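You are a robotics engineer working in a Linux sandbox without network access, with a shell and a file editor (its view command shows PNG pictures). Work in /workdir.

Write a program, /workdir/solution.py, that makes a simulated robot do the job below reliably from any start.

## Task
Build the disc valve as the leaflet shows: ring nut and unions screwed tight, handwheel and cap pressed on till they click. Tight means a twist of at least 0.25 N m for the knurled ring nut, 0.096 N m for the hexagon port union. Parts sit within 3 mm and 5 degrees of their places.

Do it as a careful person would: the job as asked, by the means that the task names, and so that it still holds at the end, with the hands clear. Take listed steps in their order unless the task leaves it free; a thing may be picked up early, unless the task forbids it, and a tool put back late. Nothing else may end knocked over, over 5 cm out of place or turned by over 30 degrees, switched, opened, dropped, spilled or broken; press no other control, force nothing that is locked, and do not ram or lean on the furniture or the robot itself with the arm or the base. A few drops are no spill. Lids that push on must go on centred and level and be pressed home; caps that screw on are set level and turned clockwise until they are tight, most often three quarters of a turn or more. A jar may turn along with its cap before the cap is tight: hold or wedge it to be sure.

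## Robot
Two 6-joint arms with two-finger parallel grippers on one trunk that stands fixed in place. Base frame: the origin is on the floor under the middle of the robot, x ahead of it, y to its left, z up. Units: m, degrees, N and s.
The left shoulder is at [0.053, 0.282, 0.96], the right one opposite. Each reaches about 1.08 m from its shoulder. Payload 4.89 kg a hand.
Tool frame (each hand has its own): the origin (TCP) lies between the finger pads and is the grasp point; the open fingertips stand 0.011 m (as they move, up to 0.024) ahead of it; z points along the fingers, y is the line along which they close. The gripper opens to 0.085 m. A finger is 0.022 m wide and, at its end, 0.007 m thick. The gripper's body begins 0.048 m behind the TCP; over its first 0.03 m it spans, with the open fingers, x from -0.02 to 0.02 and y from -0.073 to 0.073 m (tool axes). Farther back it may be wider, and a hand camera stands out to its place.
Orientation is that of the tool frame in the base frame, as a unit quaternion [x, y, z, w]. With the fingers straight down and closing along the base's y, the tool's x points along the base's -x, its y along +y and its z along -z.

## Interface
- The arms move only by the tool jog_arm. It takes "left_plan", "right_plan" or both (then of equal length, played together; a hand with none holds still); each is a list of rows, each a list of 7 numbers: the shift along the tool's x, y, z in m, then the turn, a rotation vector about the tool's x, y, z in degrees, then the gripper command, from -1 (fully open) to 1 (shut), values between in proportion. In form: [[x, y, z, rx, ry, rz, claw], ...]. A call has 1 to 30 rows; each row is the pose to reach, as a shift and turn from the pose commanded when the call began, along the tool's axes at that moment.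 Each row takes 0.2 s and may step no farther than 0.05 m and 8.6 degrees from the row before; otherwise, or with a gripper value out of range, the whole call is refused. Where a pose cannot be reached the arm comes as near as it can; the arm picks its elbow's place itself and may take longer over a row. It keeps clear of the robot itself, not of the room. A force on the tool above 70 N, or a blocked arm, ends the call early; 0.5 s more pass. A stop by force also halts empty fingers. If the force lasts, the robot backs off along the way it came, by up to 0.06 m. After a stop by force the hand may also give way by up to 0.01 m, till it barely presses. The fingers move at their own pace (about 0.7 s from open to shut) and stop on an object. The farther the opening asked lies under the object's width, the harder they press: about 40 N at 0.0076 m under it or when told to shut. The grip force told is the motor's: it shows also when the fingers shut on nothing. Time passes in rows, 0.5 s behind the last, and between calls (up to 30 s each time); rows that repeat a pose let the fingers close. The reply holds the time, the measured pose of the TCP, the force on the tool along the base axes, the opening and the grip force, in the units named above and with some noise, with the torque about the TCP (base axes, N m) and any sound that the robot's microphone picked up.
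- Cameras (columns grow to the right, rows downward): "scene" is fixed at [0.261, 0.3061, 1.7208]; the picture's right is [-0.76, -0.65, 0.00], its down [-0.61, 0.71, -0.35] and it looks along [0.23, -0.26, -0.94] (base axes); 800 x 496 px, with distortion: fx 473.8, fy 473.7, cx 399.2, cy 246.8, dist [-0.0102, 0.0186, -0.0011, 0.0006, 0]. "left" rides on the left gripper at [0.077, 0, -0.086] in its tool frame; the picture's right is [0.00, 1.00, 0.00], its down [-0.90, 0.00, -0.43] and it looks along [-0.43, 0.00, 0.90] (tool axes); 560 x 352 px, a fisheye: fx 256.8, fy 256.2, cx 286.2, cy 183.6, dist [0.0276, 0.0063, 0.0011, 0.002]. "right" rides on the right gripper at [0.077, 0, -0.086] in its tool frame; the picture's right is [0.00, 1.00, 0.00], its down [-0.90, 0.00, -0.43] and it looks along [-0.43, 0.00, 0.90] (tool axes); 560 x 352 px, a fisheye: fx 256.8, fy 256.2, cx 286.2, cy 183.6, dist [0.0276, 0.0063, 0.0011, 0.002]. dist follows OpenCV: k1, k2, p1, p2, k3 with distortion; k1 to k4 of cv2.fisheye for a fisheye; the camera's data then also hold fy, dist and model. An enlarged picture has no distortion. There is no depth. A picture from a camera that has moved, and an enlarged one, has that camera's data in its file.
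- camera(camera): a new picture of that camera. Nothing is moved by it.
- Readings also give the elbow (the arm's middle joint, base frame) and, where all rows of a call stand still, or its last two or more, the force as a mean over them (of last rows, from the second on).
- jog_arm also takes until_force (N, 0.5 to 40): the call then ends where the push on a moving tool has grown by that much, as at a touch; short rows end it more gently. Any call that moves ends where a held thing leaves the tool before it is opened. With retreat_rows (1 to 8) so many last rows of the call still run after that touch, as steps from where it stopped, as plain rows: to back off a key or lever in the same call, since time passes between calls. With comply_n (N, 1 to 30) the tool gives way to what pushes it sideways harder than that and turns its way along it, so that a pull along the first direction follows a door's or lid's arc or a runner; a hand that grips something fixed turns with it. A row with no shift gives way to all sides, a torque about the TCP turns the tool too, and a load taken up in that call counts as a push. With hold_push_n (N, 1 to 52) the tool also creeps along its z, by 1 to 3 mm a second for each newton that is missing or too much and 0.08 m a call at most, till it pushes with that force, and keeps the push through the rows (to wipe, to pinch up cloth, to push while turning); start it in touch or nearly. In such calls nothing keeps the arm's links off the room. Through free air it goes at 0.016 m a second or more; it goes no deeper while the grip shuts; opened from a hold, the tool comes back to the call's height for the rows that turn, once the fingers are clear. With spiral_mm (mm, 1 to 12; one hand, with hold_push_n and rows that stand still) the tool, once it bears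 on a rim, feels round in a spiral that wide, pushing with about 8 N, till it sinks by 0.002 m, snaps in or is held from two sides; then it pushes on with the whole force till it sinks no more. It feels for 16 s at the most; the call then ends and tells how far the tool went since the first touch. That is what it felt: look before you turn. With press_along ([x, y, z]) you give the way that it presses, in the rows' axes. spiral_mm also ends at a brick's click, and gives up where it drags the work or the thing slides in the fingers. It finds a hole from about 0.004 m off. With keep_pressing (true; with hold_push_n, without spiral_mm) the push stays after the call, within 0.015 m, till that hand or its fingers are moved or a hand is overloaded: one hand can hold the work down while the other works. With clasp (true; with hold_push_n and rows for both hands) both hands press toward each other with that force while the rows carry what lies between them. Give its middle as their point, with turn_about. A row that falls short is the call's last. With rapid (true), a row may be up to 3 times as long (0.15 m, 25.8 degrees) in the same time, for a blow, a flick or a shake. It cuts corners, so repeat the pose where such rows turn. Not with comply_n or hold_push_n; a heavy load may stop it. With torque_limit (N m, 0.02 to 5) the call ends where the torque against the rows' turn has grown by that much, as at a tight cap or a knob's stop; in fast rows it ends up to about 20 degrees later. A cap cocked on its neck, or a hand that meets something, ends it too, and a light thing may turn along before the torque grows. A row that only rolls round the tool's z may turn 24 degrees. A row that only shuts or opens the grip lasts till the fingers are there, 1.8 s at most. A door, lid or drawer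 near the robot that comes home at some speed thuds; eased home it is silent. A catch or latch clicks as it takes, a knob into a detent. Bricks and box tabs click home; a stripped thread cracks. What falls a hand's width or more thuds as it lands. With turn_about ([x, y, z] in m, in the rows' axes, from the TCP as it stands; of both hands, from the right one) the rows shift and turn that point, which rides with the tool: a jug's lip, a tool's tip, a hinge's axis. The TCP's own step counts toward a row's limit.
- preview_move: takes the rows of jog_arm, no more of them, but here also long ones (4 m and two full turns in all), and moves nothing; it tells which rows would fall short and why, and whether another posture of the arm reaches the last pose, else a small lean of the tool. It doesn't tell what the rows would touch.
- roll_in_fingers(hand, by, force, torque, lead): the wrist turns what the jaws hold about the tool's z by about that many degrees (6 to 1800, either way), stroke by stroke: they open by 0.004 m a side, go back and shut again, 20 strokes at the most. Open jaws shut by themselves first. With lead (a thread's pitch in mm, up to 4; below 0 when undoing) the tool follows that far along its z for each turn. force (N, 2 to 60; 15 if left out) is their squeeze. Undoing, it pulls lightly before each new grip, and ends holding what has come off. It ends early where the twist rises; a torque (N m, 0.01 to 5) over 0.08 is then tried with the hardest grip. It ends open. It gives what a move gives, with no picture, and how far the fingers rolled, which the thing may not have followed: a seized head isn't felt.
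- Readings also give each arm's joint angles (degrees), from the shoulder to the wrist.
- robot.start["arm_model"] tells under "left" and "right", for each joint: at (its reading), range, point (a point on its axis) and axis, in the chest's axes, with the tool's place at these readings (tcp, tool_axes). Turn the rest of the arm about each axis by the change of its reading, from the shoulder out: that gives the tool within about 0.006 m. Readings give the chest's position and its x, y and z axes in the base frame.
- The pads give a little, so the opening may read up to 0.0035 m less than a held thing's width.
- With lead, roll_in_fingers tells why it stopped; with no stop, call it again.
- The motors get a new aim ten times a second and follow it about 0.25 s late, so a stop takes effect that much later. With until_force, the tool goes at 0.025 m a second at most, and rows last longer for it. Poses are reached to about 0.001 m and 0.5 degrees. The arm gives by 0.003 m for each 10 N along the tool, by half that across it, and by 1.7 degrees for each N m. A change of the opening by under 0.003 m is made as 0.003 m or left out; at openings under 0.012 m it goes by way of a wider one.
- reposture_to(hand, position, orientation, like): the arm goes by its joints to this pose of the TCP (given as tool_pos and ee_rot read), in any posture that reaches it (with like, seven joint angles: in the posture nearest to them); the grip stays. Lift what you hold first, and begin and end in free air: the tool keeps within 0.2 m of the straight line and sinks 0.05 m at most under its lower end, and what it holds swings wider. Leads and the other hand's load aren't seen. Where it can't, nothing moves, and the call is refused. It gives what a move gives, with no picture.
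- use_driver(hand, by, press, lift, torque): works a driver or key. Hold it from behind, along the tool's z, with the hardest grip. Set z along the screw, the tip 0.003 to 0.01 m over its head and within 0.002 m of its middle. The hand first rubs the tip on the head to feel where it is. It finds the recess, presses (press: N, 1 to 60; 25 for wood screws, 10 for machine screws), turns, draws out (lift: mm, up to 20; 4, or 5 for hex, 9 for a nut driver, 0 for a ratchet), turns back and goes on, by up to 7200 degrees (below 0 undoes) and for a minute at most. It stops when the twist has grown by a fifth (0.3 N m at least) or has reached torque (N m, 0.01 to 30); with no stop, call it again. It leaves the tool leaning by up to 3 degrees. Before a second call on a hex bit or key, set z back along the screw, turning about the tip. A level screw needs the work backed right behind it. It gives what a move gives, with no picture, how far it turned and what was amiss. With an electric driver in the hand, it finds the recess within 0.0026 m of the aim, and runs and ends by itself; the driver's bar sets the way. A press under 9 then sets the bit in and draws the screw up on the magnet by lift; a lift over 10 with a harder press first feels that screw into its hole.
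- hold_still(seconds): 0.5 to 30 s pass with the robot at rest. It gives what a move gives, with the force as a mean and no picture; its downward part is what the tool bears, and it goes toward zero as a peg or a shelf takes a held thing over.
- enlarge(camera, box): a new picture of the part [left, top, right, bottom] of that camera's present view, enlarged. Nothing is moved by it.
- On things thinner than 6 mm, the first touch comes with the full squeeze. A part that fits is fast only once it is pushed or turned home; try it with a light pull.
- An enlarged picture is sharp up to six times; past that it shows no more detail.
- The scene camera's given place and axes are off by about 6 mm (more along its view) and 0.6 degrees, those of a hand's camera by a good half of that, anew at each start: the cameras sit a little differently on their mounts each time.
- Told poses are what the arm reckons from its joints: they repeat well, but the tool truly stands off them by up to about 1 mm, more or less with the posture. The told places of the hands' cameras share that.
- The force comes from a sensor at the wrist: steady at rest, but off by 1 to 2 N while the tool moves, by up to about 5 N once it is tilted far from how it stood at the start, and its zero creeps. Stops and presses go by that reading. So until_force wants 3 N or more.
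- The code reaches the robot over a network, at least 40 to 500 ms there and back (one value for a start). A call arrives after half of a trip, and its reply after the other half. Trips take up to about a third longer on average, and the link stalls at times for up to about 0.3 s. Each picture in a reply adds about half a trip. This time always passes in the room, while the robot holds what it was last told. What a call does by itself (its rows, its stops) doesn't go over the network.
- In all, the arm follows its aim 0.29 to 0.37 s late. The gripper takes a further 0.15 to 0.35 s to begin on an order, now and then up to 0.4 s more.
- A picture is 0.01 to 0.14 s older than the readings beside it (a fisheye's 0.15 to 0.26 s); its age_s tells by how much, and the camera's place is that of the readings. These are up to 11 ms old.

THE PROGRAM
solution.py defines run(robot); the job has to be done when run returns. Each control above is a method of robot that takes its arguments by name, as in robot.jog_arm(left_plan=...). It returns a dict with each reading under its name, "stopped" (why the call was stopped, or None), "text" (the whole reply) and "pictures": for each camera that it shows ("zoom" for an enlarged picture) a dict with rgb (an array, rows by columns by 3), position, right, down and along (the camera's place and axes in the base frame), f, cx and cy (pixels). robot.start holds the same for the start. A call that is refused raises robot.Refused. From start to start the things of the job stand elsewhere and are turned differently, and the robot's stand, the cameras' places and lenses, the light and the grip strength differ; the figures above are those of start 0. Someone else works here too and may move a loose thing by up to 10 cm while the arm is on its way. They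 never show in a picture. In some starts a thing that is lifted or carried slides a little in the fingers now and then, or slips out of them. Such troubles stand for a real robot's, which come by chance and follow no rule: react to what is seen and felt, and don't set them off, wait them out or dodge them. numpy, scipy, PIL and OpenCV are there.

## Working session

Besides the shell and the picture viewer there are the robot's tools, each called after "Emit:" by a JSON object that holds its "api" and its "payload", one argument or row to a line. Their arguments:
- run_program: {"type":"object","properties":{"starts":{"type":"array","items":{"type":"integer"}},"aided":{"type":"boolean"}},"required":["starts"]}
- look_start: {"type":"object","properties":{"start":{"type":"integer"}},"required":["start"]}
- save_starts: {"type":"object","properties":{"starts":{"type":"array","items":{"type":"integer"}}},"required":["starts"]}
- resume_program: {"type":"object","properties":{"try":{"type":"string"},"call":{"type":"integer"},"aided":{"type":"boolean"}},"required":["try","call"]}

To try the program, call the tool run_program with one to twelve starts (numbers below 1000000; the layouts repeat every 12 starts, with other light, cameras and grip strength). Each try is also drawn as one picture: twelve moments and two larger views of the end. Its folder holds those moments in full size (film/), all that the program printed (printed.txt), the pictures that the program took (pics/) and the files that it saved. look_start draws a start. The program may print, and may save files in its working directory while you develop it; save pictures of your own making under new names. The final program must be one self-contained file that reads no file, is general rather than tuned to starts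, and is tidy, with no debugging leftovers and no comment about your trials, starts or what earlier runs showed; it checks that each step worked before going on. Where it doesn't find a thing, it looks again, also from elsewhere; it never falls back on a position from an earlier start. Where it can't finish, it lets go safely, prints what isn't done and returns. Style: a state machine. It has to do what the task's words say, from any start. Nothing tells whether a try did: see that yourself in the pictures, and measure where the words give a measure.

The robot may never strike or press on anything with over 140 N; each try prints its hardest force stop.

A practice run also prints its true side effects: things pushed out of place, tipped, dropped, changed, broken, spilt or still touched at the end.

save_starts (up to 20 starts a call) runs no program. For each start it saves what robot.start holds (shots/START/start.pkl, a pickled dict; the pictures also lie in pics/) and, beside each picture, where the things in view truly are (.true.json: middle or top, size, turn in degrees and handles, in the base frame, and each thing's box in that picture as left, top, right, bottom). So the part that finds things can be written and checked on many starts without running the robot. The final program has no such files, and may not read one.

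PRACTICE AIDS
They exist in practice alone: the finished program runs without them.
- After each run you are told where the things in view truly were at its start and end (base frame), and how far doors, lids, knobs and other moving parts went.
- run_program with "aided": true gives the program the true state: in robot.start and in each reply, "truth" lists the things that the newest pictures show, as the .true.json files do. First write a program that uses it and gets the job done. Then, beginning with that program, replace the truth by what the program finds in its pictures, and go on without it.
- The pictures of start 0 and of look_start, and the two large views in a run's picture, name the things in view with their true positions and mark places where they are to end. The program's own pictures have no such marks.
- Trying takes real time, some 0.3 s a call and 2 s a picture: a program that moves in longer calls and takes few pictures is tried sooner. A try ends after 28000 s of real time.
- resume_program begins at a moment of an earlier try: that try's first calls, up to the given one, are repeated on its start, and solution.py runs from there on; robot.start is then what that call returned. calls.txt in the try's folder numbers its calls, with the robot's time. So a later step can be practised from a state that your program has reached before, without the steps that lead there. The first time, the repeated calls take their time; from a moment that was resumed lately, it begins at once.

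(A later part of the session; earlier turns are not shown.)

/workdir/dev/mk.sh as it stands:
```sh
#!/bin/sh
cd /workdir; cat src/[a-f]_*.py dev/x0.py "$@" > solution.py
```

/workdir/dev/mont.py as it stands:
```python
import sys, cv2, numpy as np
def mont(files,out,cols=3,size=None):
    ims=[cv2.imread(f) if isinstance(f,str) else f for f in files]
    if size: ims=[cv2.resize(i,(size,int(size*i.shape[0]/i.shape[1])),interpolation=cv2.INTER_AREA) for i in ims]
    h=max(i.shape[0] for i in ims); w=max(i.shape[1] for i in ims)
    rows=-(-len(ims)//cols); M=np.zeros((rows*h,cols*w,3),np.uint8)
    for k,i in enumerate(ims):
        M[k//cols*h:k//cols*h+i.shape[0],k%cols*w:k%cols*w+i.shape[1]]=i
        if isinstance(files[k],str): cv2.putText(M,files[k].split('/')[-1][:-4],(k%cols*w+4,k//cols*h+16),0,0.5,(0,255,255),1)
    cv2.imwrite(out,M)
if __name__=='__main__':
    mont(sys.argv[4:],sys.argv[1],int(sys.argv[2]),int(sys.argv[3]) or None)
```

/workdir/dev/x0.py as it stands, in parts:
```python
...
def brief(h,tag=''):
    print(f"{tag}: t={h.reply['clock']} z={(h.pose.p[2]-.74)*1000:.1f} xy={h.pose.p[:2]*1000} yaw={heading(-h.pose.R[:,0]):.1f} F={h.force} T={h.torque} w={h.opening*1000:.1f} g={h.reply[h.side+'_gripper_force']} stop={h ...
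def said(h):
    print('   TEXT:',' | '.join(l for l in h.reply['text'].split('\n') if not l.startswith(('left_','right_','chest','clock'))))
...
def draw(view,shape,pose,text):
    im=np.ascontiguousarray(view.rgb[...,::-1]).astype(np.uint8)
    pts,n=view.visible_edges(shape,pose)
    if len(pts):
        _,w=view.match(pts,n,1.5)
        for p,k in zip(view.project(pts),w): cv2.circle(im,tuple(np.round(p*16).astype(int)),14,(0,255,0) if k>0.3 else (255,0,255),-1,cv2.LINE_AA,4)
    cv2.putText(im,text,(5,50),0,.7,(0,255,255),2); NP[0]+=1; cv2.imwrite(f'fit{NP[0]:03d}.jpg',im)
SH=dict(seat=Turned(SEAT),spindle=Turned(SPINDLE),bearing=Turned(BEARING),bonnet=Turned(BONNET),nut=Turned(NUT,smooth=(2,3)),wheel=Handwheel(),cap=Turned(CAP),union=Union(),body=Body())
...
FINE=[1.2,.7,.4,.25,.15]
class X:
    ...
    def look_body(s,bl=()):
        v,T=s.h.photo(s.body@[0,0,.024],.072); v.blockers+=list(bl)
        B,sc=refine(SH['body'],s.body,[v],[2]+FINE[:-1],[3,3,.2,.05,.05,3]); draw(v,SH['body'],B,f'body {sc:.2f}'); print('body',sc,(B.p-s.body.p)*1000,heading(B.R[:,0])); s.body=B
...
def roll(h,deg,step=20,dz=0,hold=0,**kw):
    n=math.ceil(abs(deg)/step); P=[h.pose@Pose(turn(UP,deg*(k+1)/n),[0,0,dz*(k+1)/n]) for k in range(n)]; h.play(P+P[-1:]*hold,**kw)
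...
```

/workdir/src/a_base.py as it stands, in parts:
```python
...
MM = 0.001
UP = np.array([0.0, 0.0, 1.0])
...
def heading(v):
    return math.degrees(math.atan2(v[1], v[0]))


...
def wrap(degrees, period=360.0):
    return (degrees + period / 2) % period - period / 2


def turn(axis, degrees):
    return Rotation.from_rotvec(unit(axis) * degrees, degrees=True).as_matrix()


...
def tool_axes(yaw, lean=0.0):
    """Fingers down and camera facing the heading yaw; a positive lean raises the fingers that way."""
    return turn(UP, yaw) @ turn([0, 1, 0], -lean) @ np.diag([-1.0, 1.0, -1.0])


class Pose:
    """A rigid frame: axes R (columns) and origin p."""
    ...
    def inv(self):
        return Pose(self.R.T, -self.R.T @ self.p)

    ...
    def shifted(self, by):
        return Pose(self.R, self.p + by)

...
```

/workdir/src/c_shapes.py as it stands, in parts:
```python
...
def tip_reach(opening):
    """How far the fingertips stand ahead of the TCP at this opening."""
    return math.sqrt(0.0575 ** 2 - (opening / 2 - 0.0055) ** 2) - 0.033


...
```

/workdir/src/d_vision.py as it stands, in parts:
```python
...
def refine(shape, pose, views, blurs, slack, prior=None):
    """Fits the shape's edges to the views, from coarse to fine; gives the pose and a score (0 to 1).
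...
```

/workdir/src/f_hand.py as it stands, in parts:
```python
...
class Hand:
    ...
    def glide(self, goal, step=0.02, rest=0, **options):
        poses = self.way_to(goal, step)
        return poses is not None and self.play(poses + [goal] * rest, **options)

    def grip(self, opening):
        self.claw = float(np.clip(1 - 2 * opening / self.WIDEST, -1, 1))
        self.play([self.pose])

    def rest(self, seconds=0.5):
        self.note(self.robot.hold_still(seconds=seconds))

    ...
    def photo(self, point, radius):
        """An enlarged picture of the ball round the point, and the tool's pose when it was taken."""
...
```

Emit:
{"api": "resume_program", "payload": {
  "try": "015_start0",
  "call": 175
}}

```text
start 0: the program ran to its end; ended at 326 s after 34 calls; force stops 0; side effects: valve union1 is still touched; picture: runs/016_start0/film.png
truly, at the start (base frame, m): blue valve body middle [0.514, 0.05, 0.759], turned -134.0 degrees; white valve seat middle [0.604, 0.021, 0.761], turned 126.0 degrees; slotted valve spindle middle [0.566, -0.141, 0.781], turned -24.0 degrees; bronze thrust bearing middle [0.423, 0.047, 0.763], turned -79.0 degrees; brass valve bonnet middle [0.614, -0.093, 0.771], turned 148.0 degrees; knurled ring nut middle [0.363, 0.124, 0.747], turned 145.0 degrees; hexagon port union middle [0.431, 0.141, 0.749], turned 135.0 degrees; hexagon port union middle [0.314, 0.056, 0.748], turned 37.0 degrees; red valve handwheel middle [0.484, -0.091, 0.765], turned 135.0 degrees; white handwheel cap middle [0.474, 0.213, 0.748], turned 29.0 degrees; steel plug gauge middle [0.547, 0.229, 0.78], turned 169.0 degrees; steel ring gauge middle [0.619, 0.308, 0.751], turned -121.0 degrees; wooden gauge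 case middle [0.704, 0.136, 0.753], turned -135.0 degrees; disc valve leaflet middle [0.778, -0.127, 0.873], turned -135.0 degrees; black kit board middle [0.587, -0.066, 0.748], turned -135.0 degrees; black kit board middle [0.434, 0.088, 0.748], turned -135.0 degrees
truly, at the end (base frame, m): blue valve body middle [0.514, 0.051, 0.759], turned -138.0 degrees; slotted valve spindle middle [0.514, 0.051, 0.791], turned -28.0 degrees; brass valve bonnet middle [0.514, 0.051, 0.787], turned 144.0 degrees; knurled ring nut middle [0.514, 0.051, 0.78], turned 127.0 degrees; hexagon port union middle [0.431, 0.141, 0.749], turned 135.0 degrees; hexagon port union middle [0.554, 0.088, 0.776], turned 72.0 degrees; red valve handwheel middle [0.484, -0.091, 0.765], turned 135.0 degrees; white handwheel cap middle [0.474, 0.213, 0.748], turned 29.0 degrees; black kit board middle [0.434, 0.088, 0.748], turned -135.0 degrees; steel plug gauge middle [0.547, 0.229, 0.78], turned 169.0 degrees; wooden gauge case middle [0.704, 0.136, 0.753], turned -135.0 degrees; black kit board middle [0.587, -0.066, 0.748], turned -135.0 degrees; steel ring gauge middle [0.619, 0.308, 0.751], turned -121.0 degrees; disc valve leaflet middle [0.778, -0.127, 0.873], turned -135.0 degrees
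body 0.39145604725147926 [-0.14  0.02  0.03] -137.79443343249952
at: t=288.4 z=24.7 xy=[323.9  43.9] yaw=-52.3 F=[ 0.1 -1.1 -0.9] T=[ 0.13 -0.01 -0.14] w=34.4 g=0.0 stop=None
grip: t=290.1 z=24.7 xy=[323.8  43.9] yaw=-52.3 F=[ 0.3  -1.06 -0.98] T=[ 0.1   0.01 -0.07] w=19.6 g=39.7 stop=None
held 0.49190247341538507 [ 0.1  -0.14  0.17] 0.5153156066331371 (0.00023919809866066865, 0.6216374255165534)
stand: t=299.6 z=28.7 xy=[309.5  59.2] yaw=-12.3 F=[-1.8 -0.7  0.5] T=[ 0.09 -0.14  0.15] w=19.6 g=39.9 stop=stopped in row 4 (left hand): the force on the tool changed by as much as was asked; the commanded pose now lies on the row's line, as far along as the tool got
[325.31  55.53 740.06]
[325.55  55.59 740.1 ] 0.6179405683129714 0.3305284059870431
pick union: t=314.0 z=33.6 xy=[325.5  55.7] yaw=-42.5 F=[-0.07 -0.45 -0.07] T=[0.04 0.02 0.01] w=16.8 g=39.5 stop=None
held 0.6322351220050683 [ 0.45  0.22 -0.08] 0.5682885762288374 0.6714048134036222
body 0.3370072868160026 [ 0.13  0.13 -0.16] -137.7528060215969
above: t=323.1 z=60.9 xy=[553.7  87.5] yaw=-47.8 F=[-0.44 -1.04  0.2 ] T=[ 0.18 -0.05  0.02] w=16.8 g=39.8 stop=None
in: t=325.0 z=56.0 xy=[553.8  87.6] yaw=-47.8 F=[-0.8 -0.9 -0.2] T=[ 0.11 -0.1   0.02] w=16.8 g=39.4 stop=stopped in row 6 (left hand): the force on the tool changed by as much as was asked; the commanded pose now lies on the row's line, as far along as the tool got
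   TEXT: left joints allow a turn about the tool's z of: [140.0, -200.0] | stopped in row 6 (left hand): the force on the tool changed by as much as was asked; the commanded pose now lies on the row's line, as far along as the tool got
depth [-53.64  -0.15  22.57]
rest: t=326.1 z=56.0 xy=[553.8  87.6] yaw=-47.8 F=[-0.6  -0.81 -0.46] T=[ 0.09 -0.06  0.01] w=16.8 g=39.8 stop=None
```

```bash
cd /workdir && tail -1 runs/016_start0/calls.txt; python3 dev/mont.py dev/a.png 4 420 runs/016_start0/fit*.jpg
```

```text
209 326.1 s hold_still
```

View /workdir/dev/a.png

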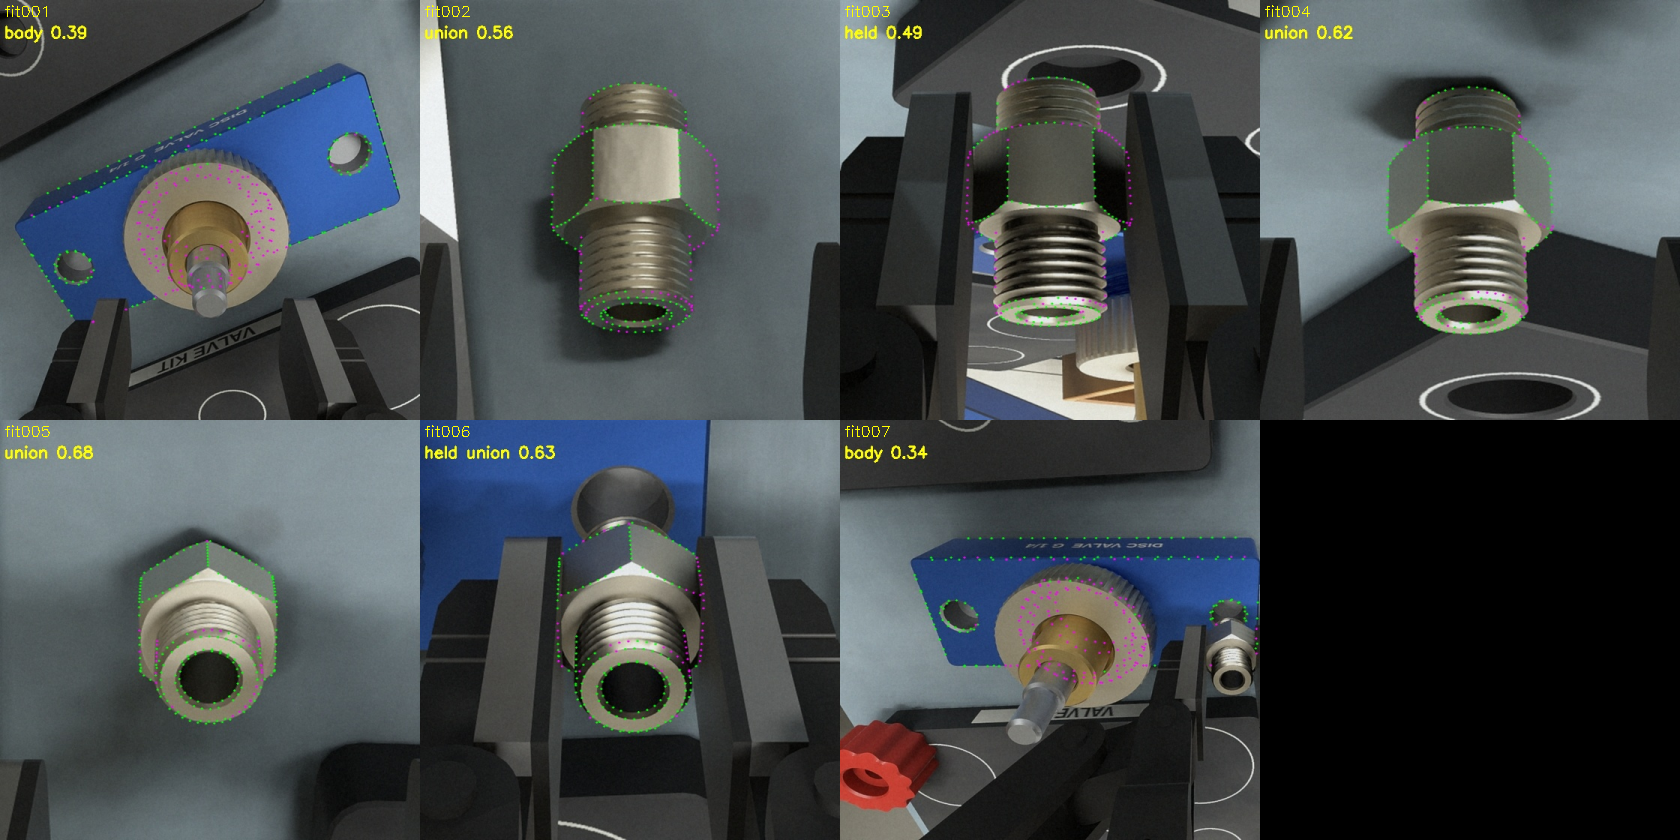

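```bash
cd /workdir && cat > dev/x2.py <<'E'
def run(robot):
    s=X(robot); h=s.h; h.rest(); s.body=Pose(turn(UP,-137.75),s.body.p+[-.0003,.0018,0]); sh=SH['union']
    port=s.body@[-.054,0,0]; z=22.5; t=tip_reach(.0126)
    def see(z):
        P=Pose(None,port+UP*z*MM); v,T=h.photo(P@sh.middle,.02); v.blockers.append((SH['body'],s.body))
        Q,sc=max((refine(sh,Pose(turn(UP,a),P.p+UP*d*MM),[v],FINE,[.3,.3,3,1,1,10]) for d in (-1,1) for a in range(0,60,10)),key=lambda a:a[1]); draw(v,sh,Q,f'{sc:.2f}')
        print('  union',round(sc,2),(s.body.inv@Q).p*1000,round(heading(Q.R[:,0])%60,1)); return Q
    h.grip(.022); h.glide(h.pose.shifted(UP*.012),.01,2); h.grip(.018); see(z)
    for k in range(8):
        h.glide(Pose(tool_axes(0),port+UP*((z+19)*MM+t))); h.glide(Pose(tool_axes(130),port+UP*((z+19)*MM+t))); h.grip(0); brief(h,'grip')
        roll(h,300,15,hold_push_n=4,torque_limit=.05); brief(h,'turn'); stop=h.stopped
        h.grip(.018); h.glide(Pose(h.pose.R,port+UP*((z+21)*MM+t)),.01,2); Q=see(z-1); z=(Q.p[2]-port[2])*1000
        if stop: break
    yaw=42+wrap(heading(Q.R[:,0])-42-20,60)+20
    h.glide(Pose(tool_axes(yaw),h.pose.p)); h.grip(.024); h.glide(Pose(tool_axes(yaw),port+UP*(.026+tip_reach(.017))),.005); h.grip(0); brief(h,'hex')
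    for k in range(12):
        roll(h,3,1.5,hold=2); brief(h,'turn')
        if 'sound' in h.reply['text'] or 'crack' in h.reply['text']: said(h)
    h.grip(.024); h.glide(h.pose.shifted(UP*.012),.01,2); see(z); s.look_body()
E
dev/mk.sh dev/x2.py
```

```text
(no output)
```

Emit:
{"api": "resume_program", "payload": {
  "try": "016_start0",
  "call": 209
}}

```text
start 0: the program ran to its end; ended at 398 s after 39 calls; force stops 0; side effects: none; picture: runs/017_start0/film.png
truly, at the start (base frame, m): blue valve body middle [0.514, 0.05, 0.759], turned -134.0 degrees; white valve seat middle [0.604, 0.021, 0.761], turned 126.0 degrees; slotted valve spindle middle [0.566, -0.141, 0.781], turned -24.0 degrees; bronze thrust bearing middle [0.423, 0.047, 0.763], turned -79.0 degrees; brass valve bonnet middle [0.614, -0.093, 0.771], turned 148.0 degrees; knurled ring nut middle [0.363, 0.124, 0.747], turned 145.0 degrees; hexagon port union middle [0.431, 0.141, 0.749], turned 135.0 degrees; hexagon port union middle [0.314, 0.056, 0.748], turned 37.0 degrees; red valve handwheel middle [0.484, -0.091, 0.765], turned 135.0 degrees; white handwheel cap middle [0.474, 0.213, 0.748], turned 29.0 degrees; steel plug gauge middle [0.547, 0.229, 0.78], turned 169.0 degrees; steel ring gauge middle [0.619, 0.308, 0.751], turned -121.0 degrees; wooden gauge case middle [0.704, 0.136, 0.753], turned -135.0 degrees; disc valve leaflet middle [0.778, -0.127, 0.873], turned -135.0 degrees; black kit board middle [0.587, -0.066, 0.748], turned -135.0 degrees; black kit board middle [0.434, 0.088, 0.748], turned -135.0 degrees
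truly, at the end (base frame, m): blue valve body middle [0.514, 0.052, 0.759], turned -138.0 degrees; slotted valve spindle middle [0.514, 0.052, 0.791], turned -28.0 degrees; brass valve bonnet middle [0.514, 0.052, 0.787], turned 144.0 degrees; knurled ring nut middle [0.514, 0.052, 0.78], turned 127.0 degrees; hexagon port union middle [0.431, 0.141, 0.749], turned 135.0 degrees; hexagon port union middle [0.554, 0.088, 0.775], turned 78.0 degrees; red valve handwheel middle [0.484, -0.091, 0.765], turned 135.0 degrees; white handwheel cap middle [0.474, 0.213, 0.748], turned 29.0 degrees; black kit board middle [0.434, 0.088, 0.748], turned -135.0 degrees; steel plug gauge middle [0.547, 0.229, 0.78], turned 169.0 degrees; wooden gauge case middle [0.704, 0.136, 0.753], turned -135.0 degrees; black kit board middle [0.587, -0.066, 0.748], turned -135.0 degrees; steel ring gauge middle [0.619, 0.308, 0.751], turned -121.0 degrees; disc valve leaflet middle [0.778, -0.127, 0.873], turned -135.0 degrees
  union 0.71 [-53.73  -0.01  22.25] 12.3
grip: t=340.6 z=65.6 xy=[554.4  87.5] yaw=129.9 F=[-0.93 -0.64  0.64] T=[ 0.01 -0.06  0.03] w=12.4 g=39.9 stop=None
turn: t=346.3 z=64.4 xy=[555.1  87.8] yaw=-170.4 F=[ 2.7 -0.6  2.1] T=[ 0.07 -0.03  0.03] w=12.4 g=39.7 stop=None
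  union 0.71 [-54.     0.28  21.1 ] 11.8
grip: t=361.1 z=65.0 xy=[554.2  87.9] yaw=129.9 F=[-0.36 -0.06  0.52] T=[ 0.08 -0.06  0.01] w=12.4 g=39.9 stop=None
turn: t=362.3 z=65.0 xy=[554.2  87.9] yaw=110.9 F=[-0.1  0.6  0.8] T=[-0.06 -0.01  0.02] w=12.4 g=39.8 stop=stopped in row 3 (left hand): the torque grew by the amount asked; the commanded pose is now the measured one
  union 0.7 [-54.05  -0.1   21.09] 54.4
hex: t=373.5 z=50.6 xy=[554.2  88. ] yaw=54.5 F=[-0.54 -0.35 -0.57] T=[ 0.06 -0.04  0.01] w=16.8 g=39.9 stop=None
turn: t=375.2 z=50.6 xy=[554.2  88. ] yaw=51.6 F=[-0.62  0.16 -0.14] T=[-0.04 -0.1   0.04] w=16.8 g=39.5 stop=None
turn: t=376.9 z=50.6 xy=[554.2  88. ] yaw=48.7 F=[0.02 0.12 0.84] T=[-0.01  0.02  0.04] w=16.8 g=39.7 stop=None
turn: t=378.5 z=50.6 xy=[554.2  88. ] yaw=45.4 F=[-0.1  -0.18  0.22] T=[ 0.04 -0.05  0.04] w=16.8 g=40.0 stop=None
turn: t=380.2 z=50.6 xy=[554.2  88. ] yaw=42.6 F=[-0.65 -0.04  0.94] T=[ 0.01 -0.07  0.03] w=16.8 g=40.0 stop=None
turn: t=381.8 z=50.6 xy=[554.2  88. ] yaw=39.6 F=[-0.56 -0.04  0.71] T=[ 0.06 -0.08  0.04] w=16.8 g=39.9 stop=None
turn: t=383.5 z=50.6 xy=[554.2  88. ] yaw=36.6 F=[-0.65 -0.12  0.28] T=[-0.01 -0.08  0.03] w=16.8 g=40.1 stop=None
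turn: t=385.1 z=50.5 xy=[554.2  88. ] yaw=33.4 F=[-0.28 -0.2   0.86] T=[ 0.05 -0.04  0.04] w=16.8 g=39.7 stop=None
turn: t=386.8 z=50.5 xy=[554.2  88. ] yaw=30.4 F=[-0.73 -0.87  0.9 ] T=[ 0.13 -0.11  0.03] w=16.8 g=39.9 stop=None
turn: t=388.4 z=50.5 xy=[554.2  88. ] yaw=27.7 F=[-0.58  0.18  0.49] T=[-0.06 -0.09  0.03] w=16.8 g=39.8 stop=None
turn: t=390.1 z=50.5 xy=[554.2  88. ] yaw=24.6 F=[-0.02 -0.74  0.37] T=[0.12 0.   0.04] w=16.8 g=39.8 stop=None
turn: t=391.9 z=50.5 xy=[554.2  88. ] yaw=21.6 F=[-0.85 -0.22  0.1 ] T=[ 0.03 -0.12  0.04] w=16.8 g=40.0 stop=None
turn: t=393.6 z=50.5 xy=[554.2  88. ] yaw=18.6 F=[ 0.32 -0.69 -0.24] T=[0.07 0.07 0.04] w=16.8 g=39.6 stop=None
  union 0.65 [-54.06   0.04  21.28] 18.4
body 0.2945886287315635 [-0.11  0.06  0.15] -137.93410814341675
```

```bash
cd /workdir && tail -1 runs/017_start0/calls.txt; head -22 runs/017_start0/printed.txt | cut -c1-190
```

```text
248 397.8 s enlarge
  union 0.71 [-53.73  -0.01  22.25] 12.3
grip: t=340.6 z=65.6 xy=[554.4  87.5] yaw=129.9 F=[-0.93 -0.64  0.64] T=[ 0.01 -0.06  0.03] w=12.4 g=39.9 stop=None
turn: t=346.3 z=64.4 xy=[555.1  87.8] yaw=-170.4 F=[ 2.7 -0.6  2.1] T=[ 0.07 -0.03  0.03] w=12.4 g=39.7 stop=None
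  union 0.71 [-54.     0.28  21.1 ] 11.8
grip: t=361.1 z=65.0 xy=[554.2  87.9] yaw=129.9 F=[-0.36 -0.06  0.52] T=[ 0.08 -0.06  0.01] w=12.4 g=39.9 stop=None
turn: t=362.3 z=65.0 xy=[554.2  87.9] yaw=110.9 F=[-0.1  0.6  0.8] T=[-0.06 -0.01  0.02] w=12.4 g=39.8 stop=stopped in row 3 (left hand): the torque grew by the amount asked; the commanded p
  union 0.7 [-54.05  -0.1   21.09] 54.4
hex: t=373.5 z=50.6 xy=[554.2  88. ] yaw=54.5 F=[-0.54 -0.35 -0.57] T=[ 0.06 -0.04  0.01] w=16.8 g=39.9 stop=None
turn: t=375.2 z=50.6 xy=[554.2  88. ] yaw=51.6 F=[-0.62  0.16 -0.14] T=[-0.04 -0.1   0.04] w=16.8 g=39.5 stop=None
turn: t=376.9 z=50.6 xy=[554.2  88. ] yaw=48.7 F=[0.02 0.12 0.84] T=[-0.01  0.02  0.04] w=16.8 g=39.7 stop=None
turn: t=378.5 z=50.6 xy=[554.2  88. ] yaw=45.4 F=[-0.1  -0.18  0.22] T=[ 0.04 -0.05  0.04] w=16.8 g=40.0 stop=None
turn: t=380.2 z=50.6 xy=[554.2  88. ] yaw=42.6 F=[-0.65 -0.04  0.94] T=[ 0.01 -0.07  0.03] w=16.8 g=40.0 stop=None
turn: t=381.8 z=50.6 xy=[554.2  88. ] yaw=39.6 F=[-0.56 -0.04  0.71] T=[ 0.06 -0.08  0.04] w=16.8 g=39.9 stop=None
turn: t=383.5 z=50.6 xy=[554.2  88. ] yaw=36.6 F=[-0.65 -0.12  0.28] T=[-0.01 -0.08  0.03] w=16.8 g=40.1 stop=None
turn: t=385.1 z=50.5 xy=[554.2  88. ] yaw=33.4 F=[-0.28 -0.2   0.86] T=[ 0.05 -0.04  0.04] w=16.8 g=39.7 stop=None
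turn: t=386.8 z=50.5 xy=[554.2  88. ] yaw=30.4 F=[-0.73 -0.87  0.9 ] T=[ 0.13 -0.11  0.03] w=16.8 g=39.9 stop=None
turn: t=388.4 z=50.5 xy=[554.2  88. ] yaw=27.7 F=[-0.58  0.18  0.49] T=[-0.06 -0.09  0.03] w=16.8 g=39.8 stop=None
turn: t=390.1 z=50.5 xy=[554.2  88. ] yaw=24.6 F=[-0.02 -0.74  0.37] T=[0.12 0.   0.04] w=16.8 g=39.8 stop=None
turn: t=391.9 z=50.5 xy=[554.2  88. ] yaw=21.6 F=[-0.85 -0.22  0.1 ] T=[ 0.03 -0.12  0.04] w=16.8 g=40.0 stop=None
turn: t=393.6 z=50.5 xy=[554.2  88. ] yaw=18.6 F=[ 0.32 -0.69 -0.24] T=[0.07 0.07 0.04] w=16.8 g=39.6 stop=None
  union 0.65 [-54.06   0.04  21.28] 18.4
body 0.2945886287315635 [-0.11  0.06  0.15] -137.93410814341675
```

```bash
cd /workdir; ls; wc -l src/*.py dev/*.py; cat src/a_base.py src/b_kin.py
```

```text
dev
pics
runs
shots
solution.py
src
start0
  110 src/a_base.py
   78 src/b_kin.py
  230 src/c_shapes.py
  139 src/d_vision.py
   14 src/e_parts.py
   91 src/f_hand.py
   25 dev/e1.py
   38 dev/e2.py
   52 dev/e3.py
    6 dev/g1.py
   11 dev/g2.py
   11 dev/g3.py
   14 dev/g4.py
   24 dev/g5.py
   36 dev/g6.py
   41 dev/g7.py
   16 dev/g8.py
  107 dev/geo.py
   50 dev/h0.py
   15 dev/lib.py
   57 dev/lib0.py
   12 dev/mont.py
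   73 dev/old_vision.py
   18 dev/summ.py
    9 dev/t1.py
   17 dev/t2.py
    4 dev/t3.py
   32 dev/t4.py
   21 dev/t5.py
   77 dev/x0.py
   12 dev/x1.py
   19 dev/x2.py
 1459 total
"""Builds the disc valve of the leaflet with one hand and its camera."""
import functools
import math

import cv2
import numpy as np
from scipy import ndimage, optimize
from scipy.spatial.transform import Rotation

MM = 0.001
UP = np.array([0.0, 0.0, 1.0])


class Trouble(Exception):
    """A step did not go as planned; the state machine decides what follows."""


# ---------------------------------------------------------------- geometry

def unit(v):
    v = np.asarray(v, float)
    return v / np.maximum(np.linalg.norm(v, axis=-1, keepdims=True), 1e-12)


def norm(v):
    return float(np.linalg.norm(v))


def angle(a, b):
    """Degrees between two directions."""
    return math.degrees(math.acos(np.clip(unit(a) @ unit(b), -1, 1)))


def heading(v):
    return math.degrees(math.atan2(v[1], v[0]))


def level(degrees):
    """The horizontal unit vector with this heading."""
    return np.array([math.cos(math.radians(degrees)), math.sin(math.radians(degrees)), 0.0])


def wrap(degrees, period=360.0):
    return (degrees + period / 2) % period - period / 2


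def turn(axis, degrees):
    return Rotation.from_rotvec(unit(axis) * degrees, degrees=True).as_matrix()


def turn_onto(a, b):
    """The shortest rotation that takes direction a to direction b."""
    axis = np.cross(a, b)
    if norm(axis) < 1e-9:
        axis = np.cross(a, [1.0, 0.3, 0.1])
    return turn(axis, angle(a, b))


def tool_axes(yaw, lean=0.0):
    """Fingers down and camera facing the heading yaw; a positive lean raises the fingers that way."""
    return turn(UP, yaw) @ turn([0, 1, 0], -lean) @ np.diag([-1.0, 1.0, -1.0])


class Pose:
    """A rigid frame: axes R (columns) and origin p."""

    def __init__(self, R=None, p=None):
        self.R = np.eye(3) if R is None else np.array(R, float)
        self.p = np.zeros(3) if p is None else np.array(p, float)

    def __matmul__(self, other):
        if isinstance(other, Pose):
            return Pose(self.R @ other.R, self.R @ other.p + self.p)
        return np.asarray(other, float) @ self.R.T + self.p

    @property
    def inv(self):
        return Pose(self.R.T, -self.R.T @ self.p)

    @property
    def z(self):
        return self.R[:, 2]

    def shifted(self, by):
        return Pose(self.R, self.p + by)

    def turned(self, R, about):
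        return Pose(R @ self.R, about + R @ (self.p - about))

    def nudged(self, step):
        """Shifted by step[:3] and turned about its origin by the rotation vector step[3:] (radians)."""
        return Pose(Rotation.from_rotvec(step[3:]).as_matrix() @ self.R, self.p + step[:3])

    def gap(self, other):
        """Distance and angle (degrees) to another pose."""
        return norm(other.p - self.p), math.degrees(Rotation.from_matrix(self.R.T @ other.R).magnitude())

    def line_to(self, other, step, step_degrees, laps=0):
        """Poses on the straight way to another pose, that one included, with extra laps about z."""
        local = self.R.T @ other.R
        swing = turn_onto(UP, local[:, 2])
        roll = heading((swing.T @ local)[:, 0]) + 360 * laps
        swing = Rotation.from_matrix(swing).as_rotvec(degrees=True)
        count = max(1, math.ceil(norm(other.p - self.p) / step),
                    math.ceil(math.hypot(norm(swing), roll) / step_degrees))
        shares = np.arange(1, count + 1) / count
        turns = (Rotation.from_rotvec(np.outer(shares, swing), degrees=True)
                 * Rotation.from_rotvec(np.outer(shares, UP * roll), degrees=True)).as_matrix()
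        return [Pose(self.R @ R, self.p + s * (other.p - self.p)) for s, R in zip(shares, turns)]


# ---------------------------------------------------------------- the robot's shape

def signed_angle(a, b, axis):
    """Degrees from a to b about the axis; a and b are square to it."""
    return np.degrees(np.arctan2(np.sum(np.cross(a, b) * axis, -1), np.sum(a * b, -1)))


class Linkage:
    """Closed-form inverse kinematics of one arm, in the posture that it has at the start."""

    def __init__(self, start, side):
        model = start["arm_model"][side]
        used = [k for k, axis in enumerate(model["axis"]) if norm(axis) > 0.5]
        chest = Pose(np.array(start["chest axes"]).T, start["chest position"])
        self.used = used
        self.home = np.array(model["at"])[used]
        self.limits = np.array(model["range"])[used]
        self.axes = unit(np.array(model["axis"])[used] @ chest.R.T)
        self.points = chest @ np.array(model["point"])[used]
        tool = chest @ Pose(np.array(model["tool_axes"]).T, model["tcp"])
        a, p = self.axes, self.points
        wrist = p[5] + a[5] * ((p[4] - p[5]) @ a[5])
        self.tool_length = (tool.p - wrist) @ tool.z
        self.roll_sign = np.sign(a[5] @ tool.z)
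        self.roll_home = signed_angle(a[4], tool.R[:, 0], a[5])
        self.wrist_link = (wrist - p[4]) @ a[4]
        self.wrist_sign = np.sign(a[4] @ np.cross(a[1], tool.z))
        self.bend_home = signed_angle(a[1], tool.z, a[4])
        self.offsets = (p[[1, 2, 4]] - p[0]) @ a[1]
        flat = lambda v: v - a[1] * (v @ a[1])
        self.upper, self.fore = flat(p[2] - p[1]), flat(p[3] - p[2])

    def solve(self, poses):
        """Joint angles, margin to the limits (degrees; below 0: out of reach) and link spheres."""
        a, base = self.axes, self.points[0]
        tcp, R = np.array([q.p for q in poses]), np.array([q.R for q in poses])
        z = R[:, :, 2]
        wrist = tcp - self.tool_length * z
        radial = np.hypot(*(wrist - base)[:, :2].T)
        bearing = (np.arctan2(*(wrist - base)[:, 1::-1].T)
                   - np.arcsin(np.clip(self.offsets[2] / radial, -1, 1)))
        ahead = np.stack([np.cos(bearing), np.sin(bearing), 0 * bearing], 1)
        side = np.cross(UP, ahead)
        fifth = self.wrist_sign * unit(np.cross(side, z))
        knuckle = wrist - self.wrist_link * fifth
        x, height = np.sum((knuckle - base) * ahead, 1), (knuckle - base)[:, 2]
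        span, l1, l2 = np.hypot(x, height), norm(self.upper), norm(self.fore)
        spread = np.arccos(np.clip((span ** 2 + l1 ** 2 - l2 ** 2) / (2 * span * l1), -1, 1))
        fold = np.arccos(np.clip((span ** 2 - l1 ** 2 - l2 ** 2) / (2 * l1 * l2), -1, 1))
        pitch = np.arctan2(x, height) - spread
        along = lambda t: np.sin(t)[:, None] * ahead + np.cos(t)[:, None] * UP
        upper, fore = l1 * along(pitch), l2 * along(pitch + fold)
        flip = np.sign(a[3] @ a[1])
        change = np.stack([
            signed_angle(a[1], side, a[0]),
            signed_angle(UP, upper, side) - signed_angle(UP, self.upper, a[1]),
            np.degrees(fold) - signed_angle(self.upper, self.fore, a[1]),
            flip * (signed_angle(fore, fifth, side) - signed_angle(self.fore, a[4], a[1])),
            signed_angle(side, z, fifth) - self.bend_home,
            signed_angle(fifth, R[:, :, 0], self.roll_sign * z) - self.roll_home], 1)
        middle = self.limits.mean(1)
        joints = middle + wrap(self.home + change - middle)
        margin = np.minimum(joints - self.limits[:, 0], self.limits[:, 1] - joints).min(1)
        straight = np.degrees(np.arcsin(np.clip(np.linalg.norm(np.cross(side, z), axis=1), 0, 1)))
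        margin = np.minimum.reduce([margin, straight - 12, np.degrees(fold) - 15,
                                    500 * (radial - abs(self.offsets[2]) - 0.05)])
        shoulder = base + self.offsets[0] * side
        elbow = base + self.offsets[1] * side + upper
        outward = -np.sign(self.offsets[2]) * side
        links = [(shoulder, shoulder + upper, 0.062, 8), (shoulder + upper, elbow, 0.068, 3),
                 (elbow, elbow + fore, 0.048, 10), (elbow + fore + 0.02 * outward, knuckle, 0.05, 4),
                 (knuckle - 0.02 * np.sign(self.wrist_link) * fifth, wrist, 0.05, 4),
                 (wrist - 0.02 * z, wrist + 0.07 * z, 0.046, 4)]
        centres = np.stack([p + s * (q - p) for p, q, _, n in links for s in np.linspace(0, 1, n)], 1)
        radii = np.concatenate([[r] * n for _, _, r, n in links])
        return joints, margin, centres, radii
```

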